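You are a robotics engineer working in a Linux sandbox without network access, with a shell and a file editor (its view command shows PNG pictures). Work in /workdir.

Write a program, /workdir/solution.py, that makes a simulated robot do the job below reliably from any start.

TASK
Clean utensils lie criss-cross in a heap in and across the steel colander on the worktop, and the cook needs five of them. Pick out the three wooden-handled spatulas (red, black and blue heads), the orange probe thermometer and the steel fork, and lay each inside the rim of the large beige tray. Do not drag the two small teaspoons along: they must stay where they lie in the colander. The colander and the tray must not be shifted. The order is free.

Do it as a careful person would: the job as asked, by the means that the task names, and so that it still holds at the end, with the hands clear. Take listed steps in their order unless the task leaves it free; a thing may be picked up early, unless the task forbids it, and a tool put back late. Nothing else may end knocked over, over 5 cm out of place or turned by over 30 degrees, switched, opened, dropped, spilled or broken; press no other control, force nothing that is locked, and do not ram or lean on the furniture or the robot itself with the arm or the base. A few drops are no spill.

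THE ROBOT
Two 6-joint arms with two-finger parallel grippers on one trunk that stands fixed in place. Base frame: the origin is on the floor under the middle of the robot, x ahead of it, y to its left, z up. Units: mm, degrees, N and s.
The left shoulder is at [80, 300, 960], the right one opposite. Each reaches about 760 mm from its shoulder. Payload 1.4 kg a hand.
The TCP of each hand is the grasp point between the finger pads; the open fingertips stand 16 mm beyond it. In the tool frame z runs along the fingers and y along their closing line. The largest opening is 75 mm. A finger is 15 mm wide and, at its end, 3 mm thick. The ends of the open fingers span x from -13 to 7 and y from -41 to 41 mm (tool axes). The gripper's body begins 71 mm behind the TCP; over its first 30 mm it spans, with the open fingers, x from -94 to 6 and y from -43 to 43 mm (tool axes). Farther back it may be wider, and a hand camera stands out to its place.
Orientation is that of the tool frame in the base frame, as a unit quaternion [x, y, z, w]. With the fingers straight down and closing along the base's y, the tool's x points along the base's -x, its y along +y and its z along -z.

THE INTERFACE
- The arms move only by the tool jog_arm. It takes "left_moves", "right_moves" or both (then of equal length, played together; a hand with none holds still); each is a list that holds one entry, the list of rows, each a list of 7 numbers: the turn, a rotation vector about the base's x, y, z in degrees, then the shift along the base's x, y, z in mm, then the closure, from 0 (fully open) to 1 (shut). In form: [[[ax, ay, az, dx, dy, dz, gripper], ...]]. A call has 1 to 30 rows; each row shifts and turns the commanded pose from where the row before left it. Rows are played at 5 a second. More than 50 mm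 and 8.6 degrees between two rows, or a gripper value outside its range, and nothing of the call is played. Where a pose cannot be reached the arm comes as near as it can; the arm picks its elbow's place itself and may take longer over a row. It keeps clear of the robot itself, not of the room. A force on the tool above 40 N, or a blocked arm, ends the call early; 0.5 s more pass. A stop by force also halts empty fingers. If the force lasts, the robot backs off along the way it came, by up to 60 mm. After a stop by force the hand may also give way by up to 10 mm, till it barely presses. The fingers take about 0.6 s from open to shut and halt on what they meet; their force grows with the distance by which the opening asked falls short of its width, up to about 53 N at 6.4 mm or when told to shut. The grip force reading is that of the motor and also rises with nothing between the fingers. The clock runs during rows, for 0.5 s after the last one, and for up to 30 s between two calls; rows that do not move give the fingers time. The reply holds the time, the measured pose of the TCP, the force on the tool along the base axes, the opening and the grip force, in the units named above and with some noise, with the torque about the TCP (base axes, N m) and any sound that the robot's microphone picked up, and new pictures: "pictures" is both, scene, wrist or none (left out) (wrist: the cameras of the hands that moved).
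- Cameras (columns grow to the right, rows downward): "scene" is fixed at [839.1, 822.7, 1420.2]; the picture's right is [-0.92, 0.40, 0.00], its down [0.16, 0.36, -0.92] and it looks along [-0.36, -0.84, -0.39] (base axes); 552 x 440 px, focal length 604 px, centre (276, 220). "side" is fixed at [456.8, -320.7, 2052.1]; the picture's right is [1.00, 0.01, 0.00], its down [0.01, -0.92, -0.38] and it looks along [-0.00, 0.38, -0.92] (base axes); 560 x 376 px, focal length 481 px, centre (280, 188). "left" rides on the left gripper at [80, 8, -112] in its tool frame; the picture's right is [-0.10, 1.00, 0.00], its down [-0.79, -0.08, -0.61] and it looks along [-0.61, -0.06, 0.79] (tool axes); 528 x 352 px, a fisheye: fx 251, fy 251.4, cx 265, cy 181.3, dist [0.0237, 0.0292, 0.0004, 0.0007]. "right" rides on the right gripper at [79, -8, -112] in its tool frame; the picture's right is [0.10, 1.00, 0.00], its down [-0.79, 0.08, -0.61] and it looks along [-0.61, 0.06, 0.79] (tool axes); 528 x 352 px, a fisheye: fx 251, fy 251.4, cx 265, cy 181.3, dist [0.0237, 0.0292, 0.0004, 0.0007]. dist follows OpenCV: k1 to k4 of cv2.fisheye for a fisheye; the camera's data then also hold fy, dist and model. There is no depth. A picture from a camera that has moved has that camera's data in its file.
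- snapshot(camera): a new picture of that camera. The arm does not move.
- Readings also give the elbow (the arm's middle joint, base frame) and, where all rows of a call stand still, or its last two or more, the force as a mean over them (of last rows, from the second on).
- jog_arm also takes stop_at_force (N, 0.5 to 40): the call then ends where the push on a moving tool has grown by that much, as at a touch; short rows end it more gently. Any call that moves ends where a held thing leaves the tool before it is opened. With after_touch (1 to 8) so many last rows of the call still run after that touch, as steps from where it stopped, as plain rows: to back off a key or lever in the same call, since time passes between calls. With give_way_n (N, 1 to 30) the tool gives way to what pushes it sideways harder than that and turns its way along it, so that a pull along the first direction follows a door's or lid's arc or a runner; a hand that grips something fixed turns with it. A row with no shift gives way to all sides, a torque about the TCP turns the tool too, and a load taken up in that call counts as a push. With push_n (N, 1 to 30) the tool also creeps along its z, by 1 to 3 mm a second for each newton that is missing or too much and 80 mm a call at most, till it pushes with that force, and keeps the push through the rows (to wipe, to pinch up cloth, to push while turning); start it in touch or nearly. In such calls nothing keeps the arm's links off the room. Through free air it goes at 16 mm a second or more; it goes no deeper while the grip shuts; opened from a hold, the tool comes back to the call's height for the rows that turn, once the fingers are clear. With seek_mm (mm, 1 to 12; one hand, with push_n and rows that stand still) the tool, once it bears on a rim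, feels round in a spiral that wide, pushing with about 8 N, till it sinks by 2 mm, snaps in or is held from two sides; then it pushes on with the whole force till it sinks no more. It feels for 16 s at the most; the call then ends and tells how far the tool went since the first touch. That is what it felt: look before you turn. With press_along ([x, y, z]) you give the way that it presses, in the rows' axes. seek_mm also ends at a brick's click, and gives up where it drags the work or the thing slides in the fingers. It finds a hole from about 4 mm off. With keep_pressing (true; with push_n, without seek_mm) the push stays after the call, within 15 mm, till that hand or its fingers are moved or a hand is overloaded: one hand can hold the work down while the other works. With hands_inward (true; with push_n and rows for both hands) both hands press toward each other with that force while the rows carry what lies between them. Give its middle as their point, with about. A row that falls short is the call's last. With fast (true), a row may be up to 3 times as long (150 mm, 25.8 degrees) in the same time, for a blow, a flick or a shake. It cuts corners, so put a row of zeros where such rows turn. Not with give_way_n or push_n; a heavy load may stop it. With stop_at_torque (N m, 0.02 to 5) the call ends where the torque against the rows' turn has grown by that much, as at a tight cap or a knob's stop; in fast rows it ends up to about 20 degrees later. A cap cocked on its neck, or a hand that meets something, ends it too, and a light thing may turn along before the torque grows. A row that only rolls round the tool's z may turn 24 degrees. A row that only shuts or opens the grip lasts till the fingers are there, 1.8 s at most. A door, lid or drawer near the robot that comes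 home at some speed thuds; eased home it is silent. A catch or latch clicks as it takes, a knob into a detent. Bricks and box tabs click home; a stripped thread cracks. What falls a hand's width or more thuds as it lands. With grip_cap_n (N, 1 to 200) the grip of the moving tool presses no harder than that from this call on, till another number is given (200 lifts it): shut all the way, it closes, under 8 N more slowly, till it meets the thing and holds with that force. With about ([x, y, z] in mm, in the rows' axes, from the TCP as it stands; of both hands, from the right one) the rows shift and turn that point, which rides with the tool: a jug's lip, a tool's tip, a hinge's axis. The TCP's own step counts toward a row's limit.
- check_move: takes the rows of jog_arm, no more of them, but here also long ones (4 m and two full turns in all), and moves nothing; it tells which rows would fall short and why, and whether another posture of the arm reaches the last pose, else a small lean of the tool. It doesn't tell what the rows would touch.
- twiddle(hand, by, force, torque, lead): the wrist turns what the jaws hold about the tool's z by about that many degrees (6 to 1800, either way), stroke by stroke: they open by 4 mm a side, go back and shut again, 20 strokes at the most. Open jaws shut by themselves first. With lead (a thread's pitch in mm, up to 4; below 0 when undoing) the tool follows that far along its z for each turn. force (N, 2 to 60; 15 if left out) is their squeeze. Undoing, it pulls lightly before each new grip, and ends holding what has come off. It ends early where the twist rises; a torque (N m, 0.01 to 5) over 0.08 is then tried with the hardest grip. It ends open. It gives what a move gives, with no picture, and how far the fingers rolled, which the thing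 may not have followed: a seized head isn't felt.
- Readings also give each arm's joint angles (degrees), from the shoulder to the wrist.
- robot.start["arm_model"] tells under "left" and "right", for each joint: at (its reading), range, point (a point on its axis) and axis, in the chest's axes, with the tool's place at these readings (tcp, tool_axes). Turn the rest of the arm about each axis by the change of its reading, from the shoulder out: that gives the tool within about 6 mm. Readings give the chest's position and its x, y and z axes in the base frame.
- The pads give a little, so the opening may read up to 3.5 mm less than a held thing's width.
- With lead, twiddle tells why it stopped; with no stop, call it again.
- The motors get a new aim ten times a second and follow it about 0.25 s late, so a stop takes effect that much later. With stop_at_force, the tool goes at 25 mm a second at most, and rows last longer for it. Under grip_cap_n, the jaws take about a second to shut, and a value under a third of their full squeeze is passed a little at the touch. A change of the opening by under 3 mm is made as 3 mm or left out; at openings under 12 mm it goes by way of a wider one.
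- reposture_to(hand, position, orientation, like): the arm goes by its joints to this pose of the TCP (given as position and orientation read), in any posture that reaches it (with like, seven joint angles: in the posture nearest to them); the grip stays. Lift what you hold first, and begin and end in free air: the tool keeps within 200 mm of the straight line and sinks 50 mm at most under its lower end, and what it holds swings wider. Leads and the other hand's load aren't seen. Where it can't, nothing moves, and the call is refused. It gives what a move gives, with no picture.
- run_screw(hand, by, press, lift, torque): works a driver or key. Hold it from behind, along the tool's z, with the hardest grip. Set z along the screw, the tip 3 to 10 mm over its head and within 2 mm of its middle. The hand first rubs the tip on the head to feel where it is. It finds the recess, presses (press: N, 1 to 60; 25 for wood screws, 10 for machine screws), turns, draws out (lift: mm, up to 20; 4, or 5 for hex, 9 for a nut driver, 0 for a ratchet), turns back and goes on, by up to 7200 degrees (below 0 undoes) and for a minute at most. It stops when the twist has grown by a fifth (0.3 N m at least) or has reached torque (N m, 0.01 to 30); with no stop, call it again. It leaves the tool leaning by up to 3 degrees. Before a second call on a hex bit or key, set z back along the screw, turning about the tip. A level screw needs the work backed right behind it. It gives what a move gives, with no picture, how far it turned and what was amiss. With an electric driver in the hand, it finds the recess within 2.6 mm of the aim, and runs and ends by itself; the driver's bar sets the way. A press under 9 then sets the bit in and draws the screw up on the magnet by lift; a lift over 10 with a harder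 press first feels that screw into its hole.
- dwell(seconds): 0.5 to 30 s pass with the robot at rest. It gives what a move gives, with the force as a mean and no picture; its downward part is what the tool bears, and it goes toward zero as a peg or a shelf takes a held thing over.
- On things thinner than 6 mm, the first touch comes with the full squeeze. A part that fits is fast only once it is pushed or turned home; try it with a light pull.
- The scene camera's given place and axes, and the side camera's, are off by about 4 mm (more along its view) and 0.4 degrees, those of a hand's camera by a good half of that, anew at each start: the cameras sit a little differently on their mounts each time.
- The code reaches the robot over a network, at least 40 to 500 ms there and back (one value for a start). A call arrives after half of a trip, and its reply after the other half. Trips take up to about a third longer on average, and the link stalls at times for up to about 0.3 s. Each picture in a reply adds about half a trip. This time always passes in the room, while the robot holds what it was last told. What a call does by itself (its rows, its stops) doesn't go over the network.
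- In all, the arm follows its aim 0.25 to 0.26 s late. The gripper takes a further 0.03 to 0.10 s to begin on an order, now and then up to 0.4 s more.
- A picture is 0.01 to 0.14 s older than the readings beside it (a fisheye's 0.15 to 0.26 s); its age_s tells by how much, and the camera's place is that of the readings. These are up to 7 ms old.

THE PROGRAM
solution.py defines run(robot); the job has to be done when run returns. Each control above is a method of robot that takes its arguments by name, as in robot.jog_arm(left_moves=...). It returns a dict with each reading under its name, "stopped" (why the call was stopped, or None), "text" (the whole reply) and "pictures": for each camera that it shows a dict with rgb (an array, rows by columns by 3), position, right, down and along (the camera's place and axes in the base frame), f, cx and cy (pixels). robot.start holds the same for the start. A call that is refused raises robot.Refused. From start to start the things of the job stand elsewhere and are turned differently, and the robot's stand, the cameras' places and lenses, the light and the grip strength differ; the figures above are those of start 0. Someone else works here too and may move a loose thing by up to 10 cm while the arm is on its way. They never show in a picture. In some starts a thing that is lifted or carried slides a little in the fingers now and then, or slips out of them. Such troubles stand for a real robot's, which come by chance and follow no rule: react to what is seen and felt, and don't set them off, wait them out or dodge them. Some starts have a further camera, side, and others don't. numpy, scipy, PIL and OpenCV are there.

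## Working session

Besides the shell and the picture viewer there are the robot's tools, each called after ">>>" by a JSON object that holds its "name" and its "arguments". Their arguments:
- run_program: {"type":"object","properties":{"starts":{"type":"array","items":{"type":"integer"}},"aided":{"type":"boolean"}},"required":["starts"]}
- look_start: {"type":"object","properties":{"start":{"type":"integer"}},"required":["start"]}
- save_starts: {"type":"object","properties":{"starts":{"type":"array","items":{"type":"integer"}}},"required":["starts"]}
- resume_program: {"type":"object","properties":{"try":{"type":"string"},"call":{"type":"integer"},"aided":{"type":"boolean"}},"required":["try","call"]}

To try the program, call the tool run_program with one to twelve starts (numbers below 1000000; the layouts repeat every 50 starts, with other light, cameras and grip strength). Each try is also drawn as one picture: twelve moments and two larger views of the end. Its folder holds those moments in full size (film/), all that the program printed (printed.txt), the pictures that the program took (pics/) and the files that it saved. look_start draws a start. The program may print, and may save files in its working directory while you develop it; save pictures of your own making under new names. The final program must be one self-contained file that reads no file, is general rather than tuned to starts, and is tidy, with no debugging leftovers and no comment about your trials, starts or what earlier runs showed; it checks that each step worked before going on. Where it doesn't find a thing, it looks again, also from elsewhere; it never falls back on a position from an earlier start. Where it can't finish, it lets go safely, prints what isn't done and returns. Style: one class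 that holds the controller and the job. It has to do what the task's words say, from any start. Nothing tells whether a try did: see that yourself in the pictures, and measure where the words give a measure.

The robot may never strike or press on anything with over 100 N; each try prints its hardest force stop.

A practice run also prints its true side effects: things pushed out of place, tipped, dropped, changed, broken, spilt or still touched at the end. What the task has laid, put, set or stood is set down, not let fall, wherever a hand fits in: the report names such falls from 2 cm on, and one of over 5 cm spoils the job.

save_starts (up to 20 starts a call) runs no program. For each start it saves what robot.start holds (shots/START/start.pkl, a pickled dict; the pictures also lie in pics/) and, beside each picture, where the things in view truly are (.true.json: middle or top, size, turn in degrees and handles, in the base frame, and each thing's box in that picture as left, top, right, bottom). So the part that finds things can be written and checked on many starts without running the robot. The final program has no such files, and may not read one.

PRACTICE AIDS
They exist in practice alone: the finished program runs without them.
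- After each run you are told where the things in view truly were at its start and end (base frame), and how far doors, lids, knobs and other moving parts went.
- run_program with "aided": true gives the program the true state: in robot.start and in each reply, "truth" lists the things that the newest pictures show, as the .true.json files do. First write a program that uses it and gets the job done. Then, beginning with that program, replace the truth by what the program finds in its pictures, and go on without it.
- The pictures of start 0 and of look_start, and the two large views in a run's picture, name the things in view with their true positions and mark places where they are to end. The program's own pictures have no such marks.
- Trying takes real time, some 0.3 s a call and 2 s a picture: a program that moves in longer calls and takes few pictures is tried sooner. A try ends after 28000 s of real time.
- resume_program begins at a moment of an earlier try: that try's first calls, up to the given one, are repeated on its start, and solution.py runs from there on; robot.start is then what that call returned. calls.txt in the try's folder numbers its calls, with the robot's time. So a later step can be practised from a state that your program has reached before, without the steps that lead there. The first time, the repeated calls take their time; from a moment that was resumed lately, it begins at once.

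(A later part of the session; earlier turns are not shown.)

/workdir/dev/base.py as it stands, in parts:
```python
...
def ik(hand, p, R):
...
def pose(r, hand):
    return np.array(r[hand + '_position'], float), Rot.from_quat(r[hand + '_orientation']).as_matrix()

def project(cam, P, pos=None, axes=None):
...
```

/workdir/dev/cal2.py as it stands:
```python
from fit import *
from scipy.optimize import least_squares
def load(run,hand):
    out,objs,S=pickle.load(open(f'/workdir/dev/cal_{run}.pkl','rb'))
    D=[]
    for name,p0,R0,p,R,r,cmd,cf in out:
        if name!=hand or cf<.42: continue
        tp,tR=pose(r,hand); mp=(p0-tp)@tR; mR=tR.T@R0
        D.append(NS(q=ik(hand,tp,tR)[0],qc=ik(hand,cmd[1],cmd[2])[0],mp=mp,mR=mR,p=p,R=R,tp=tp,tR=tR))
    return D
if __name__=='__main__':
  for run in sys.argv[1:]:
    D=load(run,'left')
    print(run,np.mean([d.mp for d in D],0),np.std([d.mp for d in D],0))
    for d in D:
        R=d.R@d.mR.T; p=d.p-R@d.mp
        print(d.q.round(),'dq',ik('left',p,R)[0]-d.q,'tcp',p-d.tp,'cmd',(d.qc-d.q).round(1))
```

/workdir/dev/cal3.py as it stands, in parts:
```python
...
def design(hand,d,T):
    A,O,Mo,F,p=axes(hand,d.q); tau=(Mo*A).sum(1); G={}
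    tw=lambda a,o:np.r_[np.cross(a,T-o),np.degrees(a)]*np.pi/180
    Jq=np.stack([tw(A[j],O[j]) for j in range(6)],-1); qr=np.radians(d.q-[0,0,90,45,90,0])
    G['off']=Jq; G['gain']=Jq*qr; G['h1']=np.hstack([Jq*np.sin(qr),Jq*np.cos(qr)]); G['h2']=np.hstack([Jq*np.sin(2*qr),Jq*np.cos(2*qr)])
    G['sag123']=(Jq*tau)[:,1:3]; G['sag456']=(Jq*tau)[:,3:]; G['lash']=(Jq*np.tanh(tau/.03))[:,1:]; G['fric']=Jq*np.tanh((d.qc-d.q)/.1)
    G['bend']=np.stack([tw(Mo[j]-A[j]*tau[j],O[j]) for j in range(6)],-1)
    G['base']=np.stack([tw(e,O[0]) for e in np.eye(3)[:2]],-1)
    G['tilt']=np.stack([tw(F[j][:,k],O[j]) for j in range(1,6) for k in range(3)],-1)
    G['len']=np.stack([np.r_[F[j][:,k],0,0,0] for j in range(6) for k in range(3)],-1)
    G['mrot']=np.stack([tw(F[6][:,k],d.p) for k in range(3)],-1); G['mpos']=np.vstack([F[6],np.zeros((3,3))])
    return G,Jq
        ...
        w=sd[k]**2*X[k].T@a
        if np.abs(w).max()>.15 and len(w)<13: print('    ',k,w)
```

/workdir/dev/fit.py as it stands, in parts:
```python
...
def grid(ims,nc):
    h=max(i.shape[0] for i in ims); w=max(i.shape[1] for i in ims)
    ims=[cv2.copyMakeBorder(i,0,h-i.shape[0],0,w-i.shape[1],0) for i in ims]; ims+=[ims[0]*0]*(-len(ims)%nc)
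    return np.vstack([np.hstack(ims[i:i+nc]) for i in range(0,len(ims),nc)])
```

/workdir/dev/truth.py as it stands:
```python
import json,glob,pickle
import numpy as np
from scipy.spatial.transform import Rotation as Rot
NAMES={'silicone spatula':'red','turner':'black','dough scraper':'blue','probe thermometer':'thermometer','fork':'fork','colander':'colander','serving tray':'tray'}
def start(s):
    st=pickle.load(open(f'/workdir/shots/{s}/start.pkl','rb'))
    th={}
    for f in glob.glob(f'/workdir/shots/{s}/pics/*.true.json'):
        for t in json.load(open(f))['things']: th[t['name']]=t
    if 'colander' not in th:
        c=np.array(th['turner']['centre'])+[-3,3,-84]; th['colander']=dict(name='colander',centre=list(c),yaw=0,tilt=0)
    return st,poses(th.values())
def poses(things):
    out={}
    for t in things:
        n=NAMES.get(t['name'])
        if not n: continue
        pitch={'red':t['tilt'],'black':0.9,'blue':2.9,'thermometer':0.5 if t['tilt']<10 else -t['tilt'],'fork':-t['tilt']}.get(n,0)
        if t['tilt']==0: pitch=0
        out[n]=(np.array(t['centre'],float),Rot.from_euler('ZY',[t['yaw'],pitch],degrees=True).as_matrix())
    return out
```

View /workdir/dev/v.png

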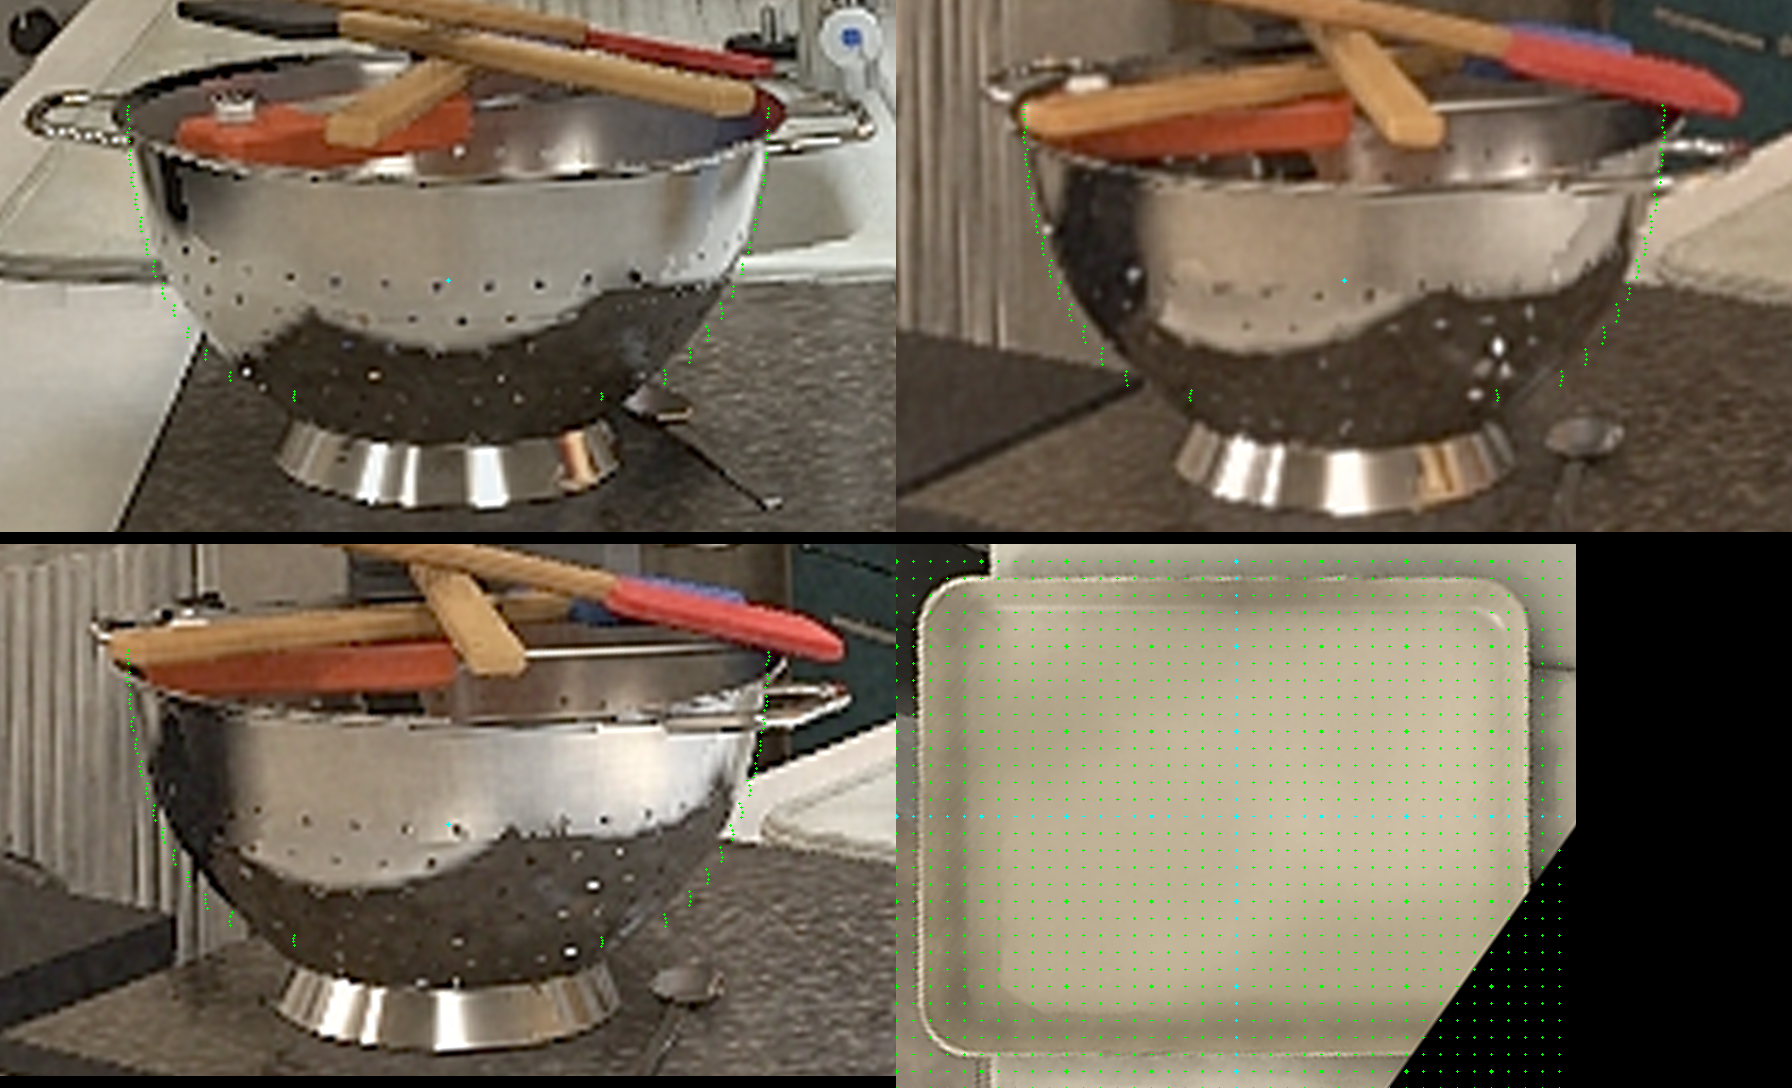

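View /workdir/dev/v2.png

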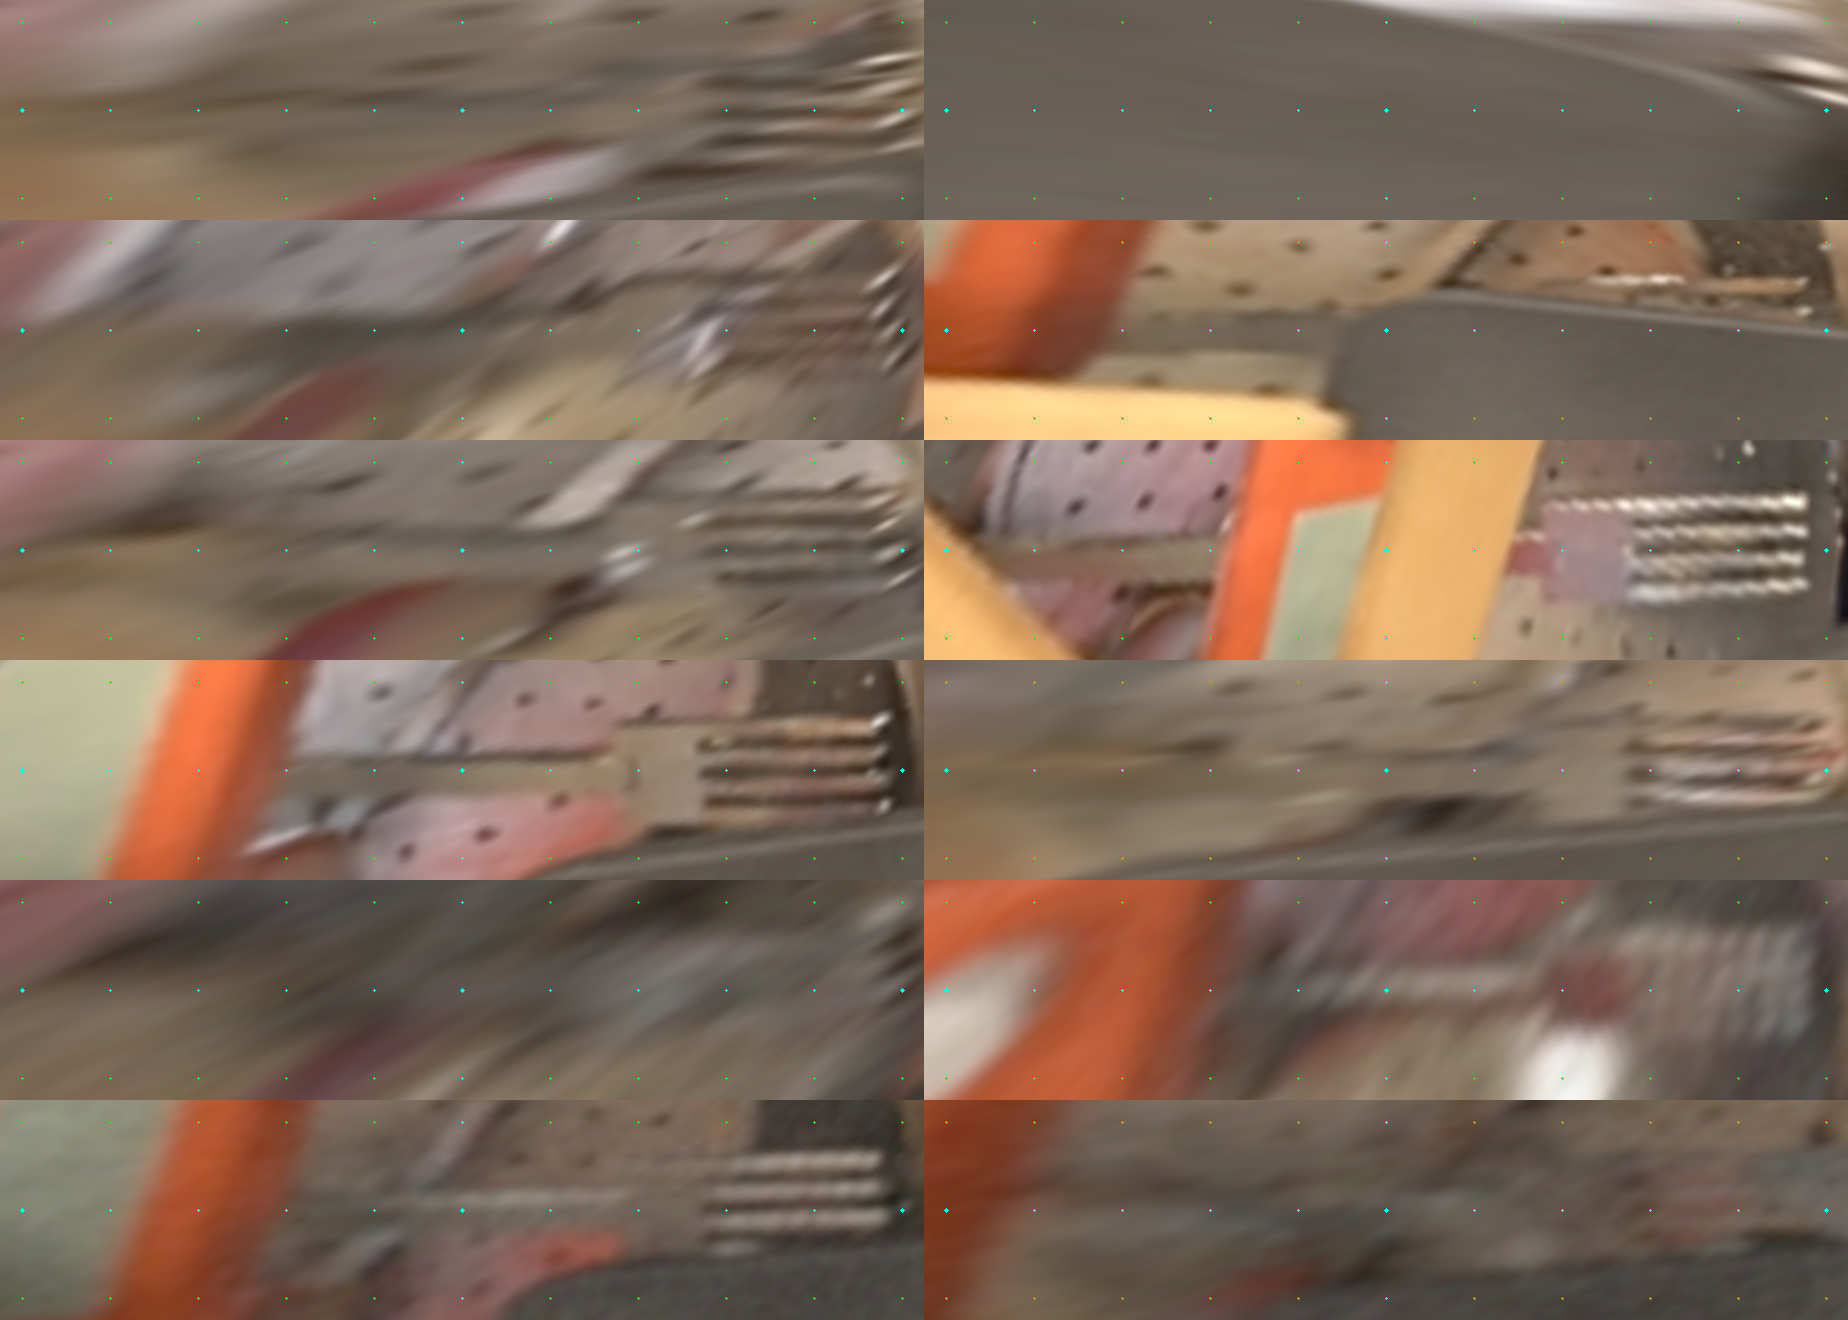

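```bash
cd /workdir/dev && cat > grip.py <<'E'
from fit import *
from scipy.optimize import least_squares
L=pickle.load(open('/workdir/runs/004_start0/log.pkl','rb'))
r=[x[2] for x in L if x[0]=='still'][0]; cam=r['pictures']['left']; p,R=pose(r,'left')
def onplane(uv,k,val):
    f=lambda x:project(cam,p+R@np.insert(x,k,val))-uv
    return np.insert(least_squares(f,[0,-20. if k!=2 else -40]).x,k,val)
for uv in [(200,156),(205,159),(168,262),(207,200),(209,285)]: print(uv,onplane(np.array(uv,float),1,-37.5))
for uv in [(328,146),(326,150),(367,255),(332,200),(338,258)]: print(uv,onplane(np.array(uv,float),1,37.5))
for uv in [(118,260),(172,200),(428,260),(360,187),(395,210)]: print(uv,onplane(np.array(uv,float),0,5))
ims=[cv2.resize((255*(cam['rgb'][130:,100:450,::-1]/255)**.5).astype(np.uint8),None,fx=2.4,fy=2.4,interpolation=cv2.INTER_CUBIC)]
for t,c,rr in L[-15:]:
    if t=='show': last=rr
    elif 'scene' in rr['pictures']:
        cs=rr['pictures']['scene']; p,R=pose(last,'left'); u=project(cs,p+R@[-20,0,-90]).astype(int)
        ims.append(cv2.resize((255*(cs['rgb'][u[1]-90:u[1]+90,u[0]-90:u[0]+90,::-1]/255)**.55).astype(np.uint8),None,fx=2.9,fy=2.9,interpolation=cv2.INTER_CUBIC))
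cv2.imwrite('v.png',grid([ims[0][:,160:]]+[i for i in ims[1:]],3))
E
python3 grip.py
```

```text
(200, 156) [  7.9  -37.5    8.75]
(205, 159) [  1.16 -37.5   15.92]
(168, 262) [  4.2  -37.5  -61.26]
(207, 200) [-17.5 -37.5  -1.2]
(209, 285) [-47.22 -37.5  -42.44]
(328, 146) [ 4.31 37.5  13.92]
(326, 150) [-1.38 37.5  18.82]
(367, 255) [  3.21  37.5  -62.45]
(332, 200) [-21.47  37.5   -4.98]
(338, 258) [-41.22  37.5  -32.78]
(118, 260) [  5.   -60.94 -61.66]
(172, 200) [  5.   -45.64 -25.44]
(428, 260) [  5.    59.34 -69.88]
(360, 187) [  5.    44.72 -26.13]
(395, 210) [  5.    55.88 -43.11]
```

View /workdir/dev/v.png

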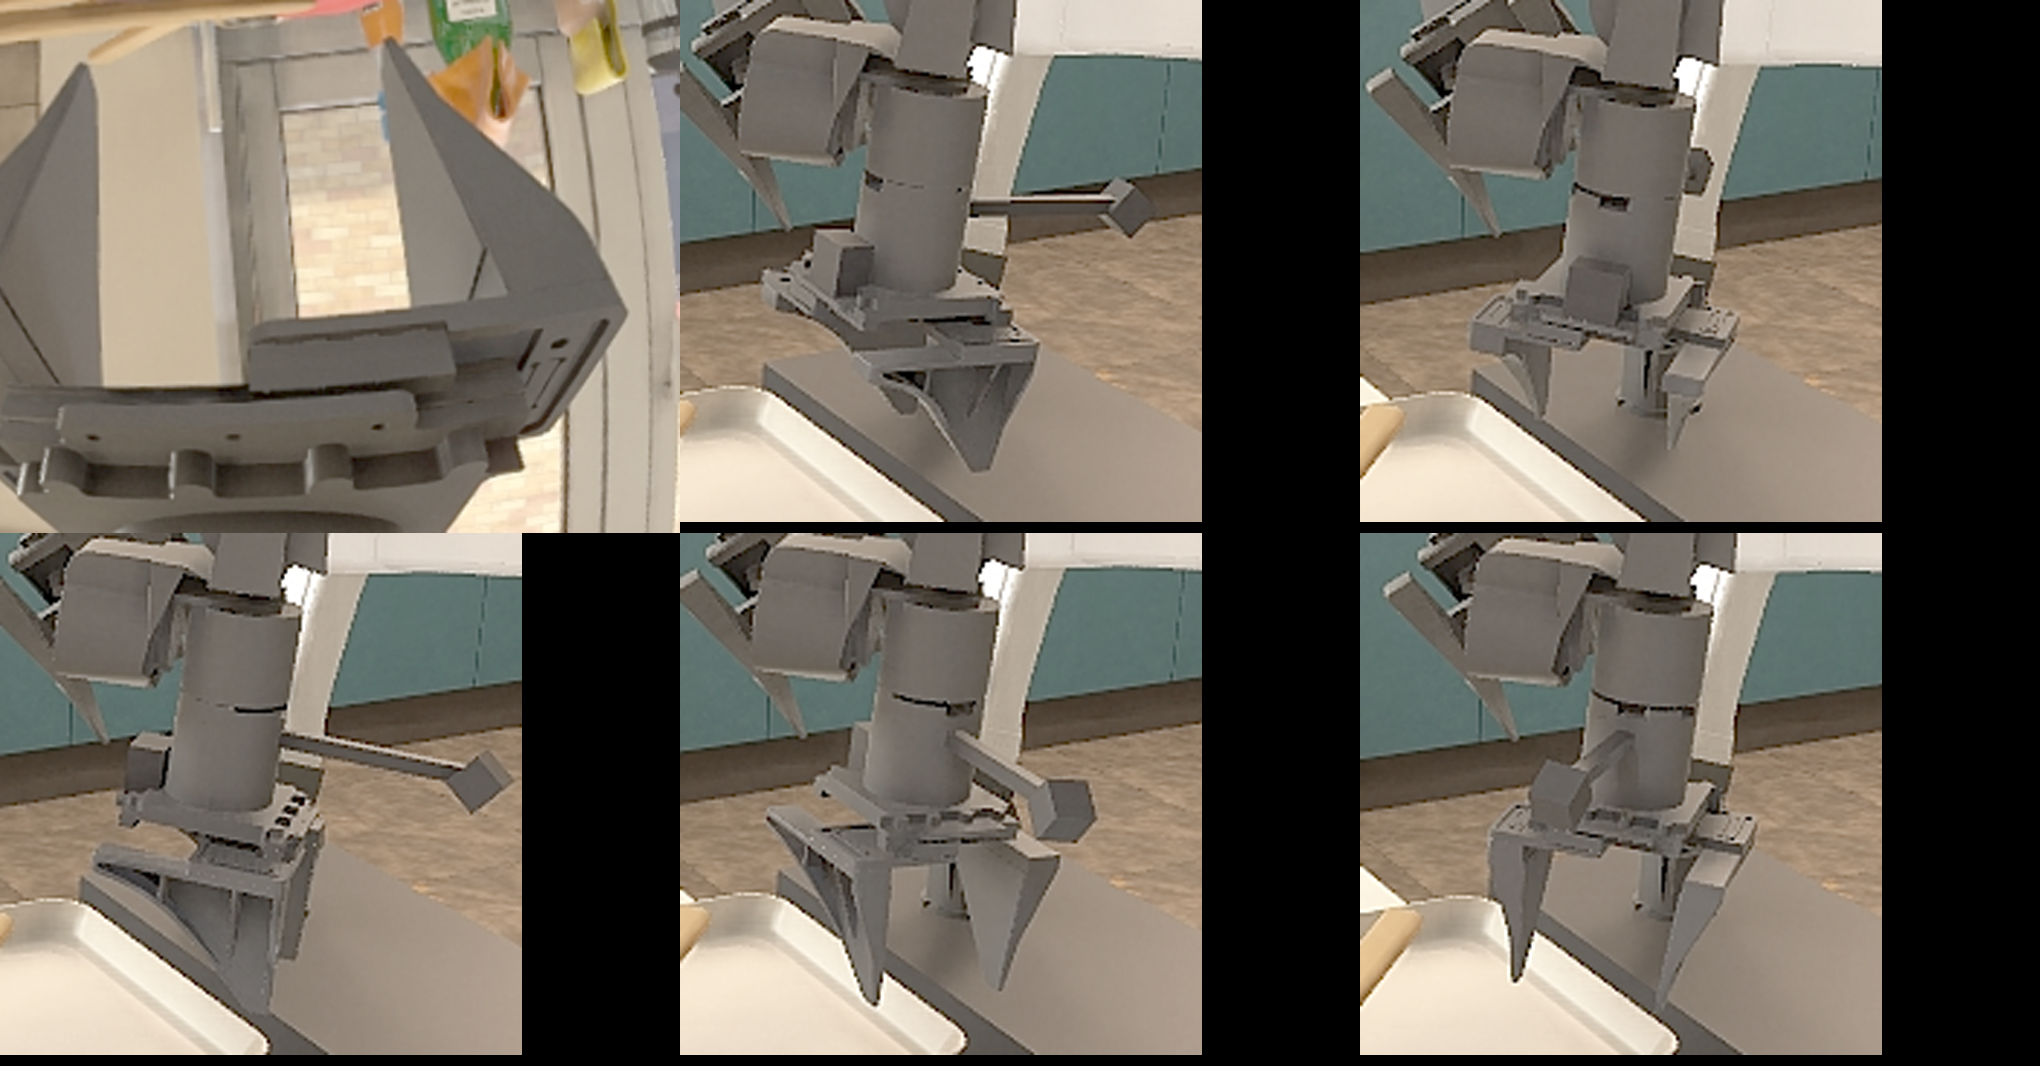

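```bash
cd /workdir/dev && sed -e "s/    G\['gain'\]=Jq\*qr; //; s/G\['off'\]=Jq; G\['gain'\].*/G['off13']=Jq[:,:3]; G['off46']=Jq[:,3:]/" -e "s/^    G\['len'\].*/    for j in range(7): G['len%d'%j]=np.vstack([F[j],np.zeros((3,3))])/" -e "/G\['tilt'\]/d" -e "s/len(w)<13/0/" cal3.py > cal4.py && sed -i "s/if np.abs(w).max()>.15 and 0/if np.abs(w).max()>.5/" cal4.py && OMP_NUM_THREADS=1 python3 cal4.py 005_start12 005_start102 005_start205 004_start0; python3 - <<'E'
import sys; sys.path.insert(0,'/workdir/dev')
from base import *
np.set_printoptions(precision=2,suppress=True,linewidth=170)
for run in ('005_start12','004_start0'):
    L=pickle.load(open(f'/workdir/runs/{run}/log.pkl','rb')); prev=None; X=[];Y=[]
    for t,c,r in L:
        if c is None or c[0]!='left': continue
        qc=ik('left',c[1],c[2])[0]; qm=ik('left',*pose(r,'left'))[0]
        if prev is not None and t!='still': X.append(qc-prev);Y.append(qm-qc)
        prev=qc
    X=np.array(X);Y=np.array(Y)
    for j in range(6):
        m=np.abs(X[:,j])>3; A=np.c_[np.sign(X[m,j]),np.ones(m.sum())]; w=np.linalg.lstsq(A,Y[m,j],rcond=None)[0]
        print(run,j,'lag,bias',w,'res',(Y[m,j]-A@w).std().round(2))
E
```

```text
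-25.79001169738102 {'off13': 0.553, 'off46': 2.052, 'sag123': 0.002, 'sag456': 0.674, 'lash': 0.084, 'fric': 0.002, 'bend': 0.046, 'base': 0.733, 'len0': 6.443, 'len1': 0.58, 'len2': 0.014, 'len3': 0.008, 'len4': 0.008, 'len5': 1.239, 'len6': 1.208, 'mrot': 0.127, 'mpos': 1.204, 'npos': 0.756, 'nrot': 0.141, 'njoint': 0.047}
005_start12 left 22 loo rms [0.72 1.06 0.59 0.11 0.12 0.17]
     off13 [-0.82  0.18 -0.23]
     off46 [ 3.77 -1.56  3.68]
     sag456 [0.48 0.72 0.  ]
     base [ 0.12 -0.9 ]
     len0 [14.44  3.41 -5.81]
     len1 [-0.08 -0.79 -0.05]
     len5 [ 0.71 -0.3   0.13]
     len6 [ 1.77 -0.52  0.67]
     mpos [ 1.76 -0.52  0.67]
005_start12 right 8 loo rms [1.33 1.84 0.51 0.11 0.15 0.22]
005_start102 left 21 loo rms [1.52 1.09 1.27 0.17 0.24 0.28]
     off46 [ 2.1   1.72 -1.72]
     sag456 [ 0.21  0.7  -0.  ]
     base [-0.11 -1.41]
     len0 [ 8.22 -4.39 -3.94]
     len5 [0.84 0.08 2.23]
     len6 [ 0.38 -0.27  0.8 ]
     mpos [ 0.38 -0.27  0.79]
005_start205 left 22 loo rms [0.43 1.02 0.53 0.09 0.09 0.15]
     off46 [-3.1  0.6 -0.3]
     base [ 0.13 -0.6 ]
     len0 [-13.93   0.66  -0.07]
     len5 [-1.03 -0.19  0.4 ]
     len6 [-0.    0.55 -0.98]
     mpos [-0.    0.55 -0.97]
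005_start205 right 8 loo rms [0.8  1.01 0.63 0.12 0.16 0.2 ]
004_start0 left 7 loo rms [0.77 1.91 0.58 0.28 0.24 0.41]
005_start12 0 lag,bias [-0.22 -0.  ] res 0.28
005_start12 1 lag,bias [-0.31  0.11] res 0.41
005_start12 2 lag,bias [-0.12 -0.35] res 0.68
005_start12 3 lag,bias [-0.21  0.29] res 0.49
005_start12 4 lag,bias [-0.42  0.07] res 0.28
005_start12 5 lag,bias [-0.22  0.05] res 0.27
004_start0 0 lag,bias [-0.3   0.05] res 0.23
004_start0 1 lag,bias [-0.37  0.32] res 0.71
004_start0 2 lag,bias [ 0.04 -0.42] res 1.57
004_start0 3 lag,bias [-0.09  0.28] res 0.24
004_start0 4 lag,bias [-0.32 -0.  ] res 0.27
004_start0 5 lag,bias [-0.49 -0.  ] res 0.21
```

```bash
cd /workdir; ls; ls dev runs; wc -l dev/*.py; cat dev/base.py
```

```text
dev
pics
runs
shots
solution.py
start0
dev:
base.py
cal1.py
cal2.py
cal3.py
cal4.py
cal_004_start0.pkl
cal_005_start102.pkl
cal_005_start12.pkl
cal_005_start205.pkl
fit.py
grip.py
kin.py
m_scene.png
m_side.png
ortho.py
summ.py
truth.py
v.png
v2.png

runs:
004_start0
005_start102
005_start12
005_start205
  115 dev/base.py
   21 dev/cal1.py
   17 dev/cal2.py
   54 dev/cal3.py
   53 dev/cal4.py
  149 dev/fit.py
   17 dev/grip.py
   13 dev/kin.py
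   37 dev/ortho.py
   16 dev/summ.py
   21 dev/truth.py
  513 total
import pickle, time
import numpy as np
import cv2
from scipy.spatial.transform import Rotation as Rot

SIDE = {'left': 1.0, 'right': -1.0}
UPPER, FORE, FORE_BEND, WRIST = 264.0, 252.2, np.radians(13.76), 74.0
TOOL = np.array([44.0, 0.0, 166.3])
LIMITS = np.array([[-148, 173], [-88, 118], [2, 175], [-88, 88], [2, 178], [-118, 118]], float)

def unit(v):
    v = np.asarray(v, float)
    return v / np.maximum(np.linalg.norm(v, axis=-1, keepdims=True), 1e-9)

def fk(hand, q):
    s = SIDE[hand]
    q = np.radians(np.asarray(q, float))
    az = -s * q[..., 0]
    out = np.stack([np.cos(az), np.sin(az), 0 * az], -1)
    lat = np.stack([-np.sin(az), np.cos(az), 0 * az], -1)
    up = np.array([0, 0, 1.0])
    def pitched(a):
        return np.cos(a)[..., None] * out - np.sin(a)[..., None] * up
    sh = np.array([60, 300 * s, 960.0]) + 20 * out
    el = sh + UPPER * pitched(q[..., 1] - np.pi / 2)
    a = q[..., 1] + q[..., 2] - np.pi / 2
    w4 = el + FORE * pitched(a - FORE_BEND)
    d = pitched(a + q[..., 3])
    n = pitched(a + q[..., 3] + np.pi / 2)
    w5 = w4 + WRIST * d
    b = (s * (q[..., 4] - np.pi / 2))[..., None]
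    z = np.cos(b) * d + np.sin(b) * lat
    y0 = np.cross(z, n)
    r = (-s * q[..., 5])[..., None]
    x = np.cos(r) * n + np.sin(r) * y0
    R = np.stack([x, np.cross(z, x), z], -1)
    return w5 + R @ TOOL, R, np.stack([sh, el, w4, w5], -2)

def ik(hand, p, R):
    s = SIDE[hand]
    w5 = p - R @ TOOL
    rel = w5 - np.array([60, 300 * s, 960.0])
    az = np.arctan2(rel[..., 1], rel[..., 0])
    out = np.stack([np.cos(az), np.sin(az), 0 * az], -1)
    lat = np.stack([-np.sin(az), np.cos(az), 0 * az], -1)
    z, x = R[..., 2], R[..., 0]
    pitch = np.arctan2(-z[..., 2], (z * out).sum(-1))
    b = np.arcsin(np.clip((z * lat).sum(-1), -1, 1))
    r = np.hypot(rel[..., 0], rel[..., 1]) - 20 - WRIST * np.cos(pitch)
    h = rel[..., 2] + WRIST * np.sin(pitch)
    dist = np.hypot(r, h)
    a1 = np.arccos(np.clip((UPPER**2 + dist**2 - FORE**2) / (2 * UPPER * dist), -1, 1))
    a2 = np.arccos(np.clip((FORE**2 + dist**2 - UPPER**2) / (2 * FORE * dist), -1, 1))
    rise = np.arctan2(h, r)
    q2 = np.pi / 2 - rise - a1
    a = -(rise - a2) + FORE_BEND
    n = -np.sin(pitch)[..., None] * out - np.cos(pitch)[..., None] * np.array([0, 0, 1.0])
    roll = np.arctan2((x * np.cross(z, n)).sum(-1), (x * n).sum(-1))
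    q = np.degrees(np.stack([-s * az, q2, a + np.pi / 2 - q2, pitch - a, np.pi / 2 + s * b, -s * roll], -1))
    slack = np.minimum(np.minimum(q - LIMITS[:, 0], LIMITS[:, 1] - q).min(-1), (UPPER + FORE - dist) / 2)
    return q, slack

def joints(r, hand):
    return np.delete(np.array(r[hand + '_joint angles'], float), 2)

def pose(r, hand):
    return np.array(r[hand + '_position'], float), Rot.from_quat(r[hand + '_orientation']).as_matrix()

def project(cam, P, pos=None, axes=None):
    pos = cam['position'] if pos is None else pos
    axes = np.stack([cam['right'], cam['down'], cam['along']], -1) if axes is None else axes
    c = (np.asarray(P, float) - pos) @ axes
    if cam.get('model') == 'fisheye':
        rr = np.maximum(np.hypot(c[..., 0], c[..., 1]), 1e-9)
        th = np.arctan2(rr, c[..., 2]); k = cam['dist']; t2 = th * th
        sc = th * (1 + t2 * (k[0] + t2 * (k[1] + t2 * (k[2] + t2 * k[3])))) / rr
    else:
        sc = 1 / np.maximum(c[..., 2], 1e-3)
    return np.stack([cam['f'] * sc * c[..., 0] + cam['cx'], cam.get('fy', cam['f']) * sc * c[..., 1] + cam['cy']], -1)

class Probe:
    def __init__(self, robot):
        self.robot = robot; self.last = robot.start; self.log = [('start', None, robot.start)]
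        self.cmd = {h: pose(self.last, h) for h in SIDE}
        self.grip = {h: 0.0 for h in SIDE}
    def jog(self, hand, poses, tag='', pictures='none', **kw):
        rows = []
        p0, R0 = self.cmd[hand]
        for p, R in poses:
            rows.append([*np.degrees(Rot.from_matrix(R @ R0.T).as_rotvec()), *(p - p0), self.grip[hand]])
            p0, R0 = p, R
        for i in range(0, len(rows), 30):
            a = {hand + '_moves': [[[float(v) for v in r] for r in rows[i:i + 30]]]}
            if i + 30 >= len(rows) and pictures != 'none': a['pictures'] = pictures
            self.last = self.robot.jog_arm(**a, **kw)
        self.cmd[hand] = (p0, R0)
        p, R = pose(self.last, hand)
        self.log.append((tag, (hand, p0, R0), self.last))
        print(tag, 't', self.last['time'], 'err', np.round(p - p0, 1), np.round(np.degrees(Rot.from_matrix(R @ R0.T).as_rotvec()), 1), 'F', self.last[hand + '_contact_force'], self.last['stopped'],
              'fk', np.round(fk(hand, joints(self.last, hand))[0] - p, 1))
    def line(self, hand, p, R=None, step=35, **kw):
        p0, R0 = self.cmd[hand]; R = R0 if R is None else R; p = np.array(p, float)
        rv = Rot.from_matrix(R @ R0.T).as_rotvec()
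        n = int(max(np.linalg.norm(p - p0) / step, np.degrees(np.linalg.norm(rv)) / 7, 0)) + 1
        self.jog(hand, [(p0 + (p - p0) * t, Rot.from_rotvec(rv * t).as_matrix() @ R0) for t in np.linspace(0, 1, n + 1)[1:]], **kw)
    def to_q(self, hand, q, **kw):
        q0 = ik(hand, *self.cmd[hand])[0]; q = np.array(q, float)
        for n in range(1, 200):
            P, R, _ = fk(hand, np.linspace(q0, q, n + 1))
            if np.linalg.norm(np.diff(P, axis=0), axis=1).max() < 40 and np.degrees(Rot.from_matrix(R[1:] @ R[:-1].transpose(0, 2, 1)).magnitude().max()) < 8: break
        self.jog(hand, list(zip(P[1:], R[1:])), **kw)
    def snap(self, cam, tag=''):
        r = self.robot.snapshot(camera=cam); self.log.append((tag, None, r)); return r
    def save(self):
        pickle.dump(self.log, open('log.pkl', 'wb'))
```

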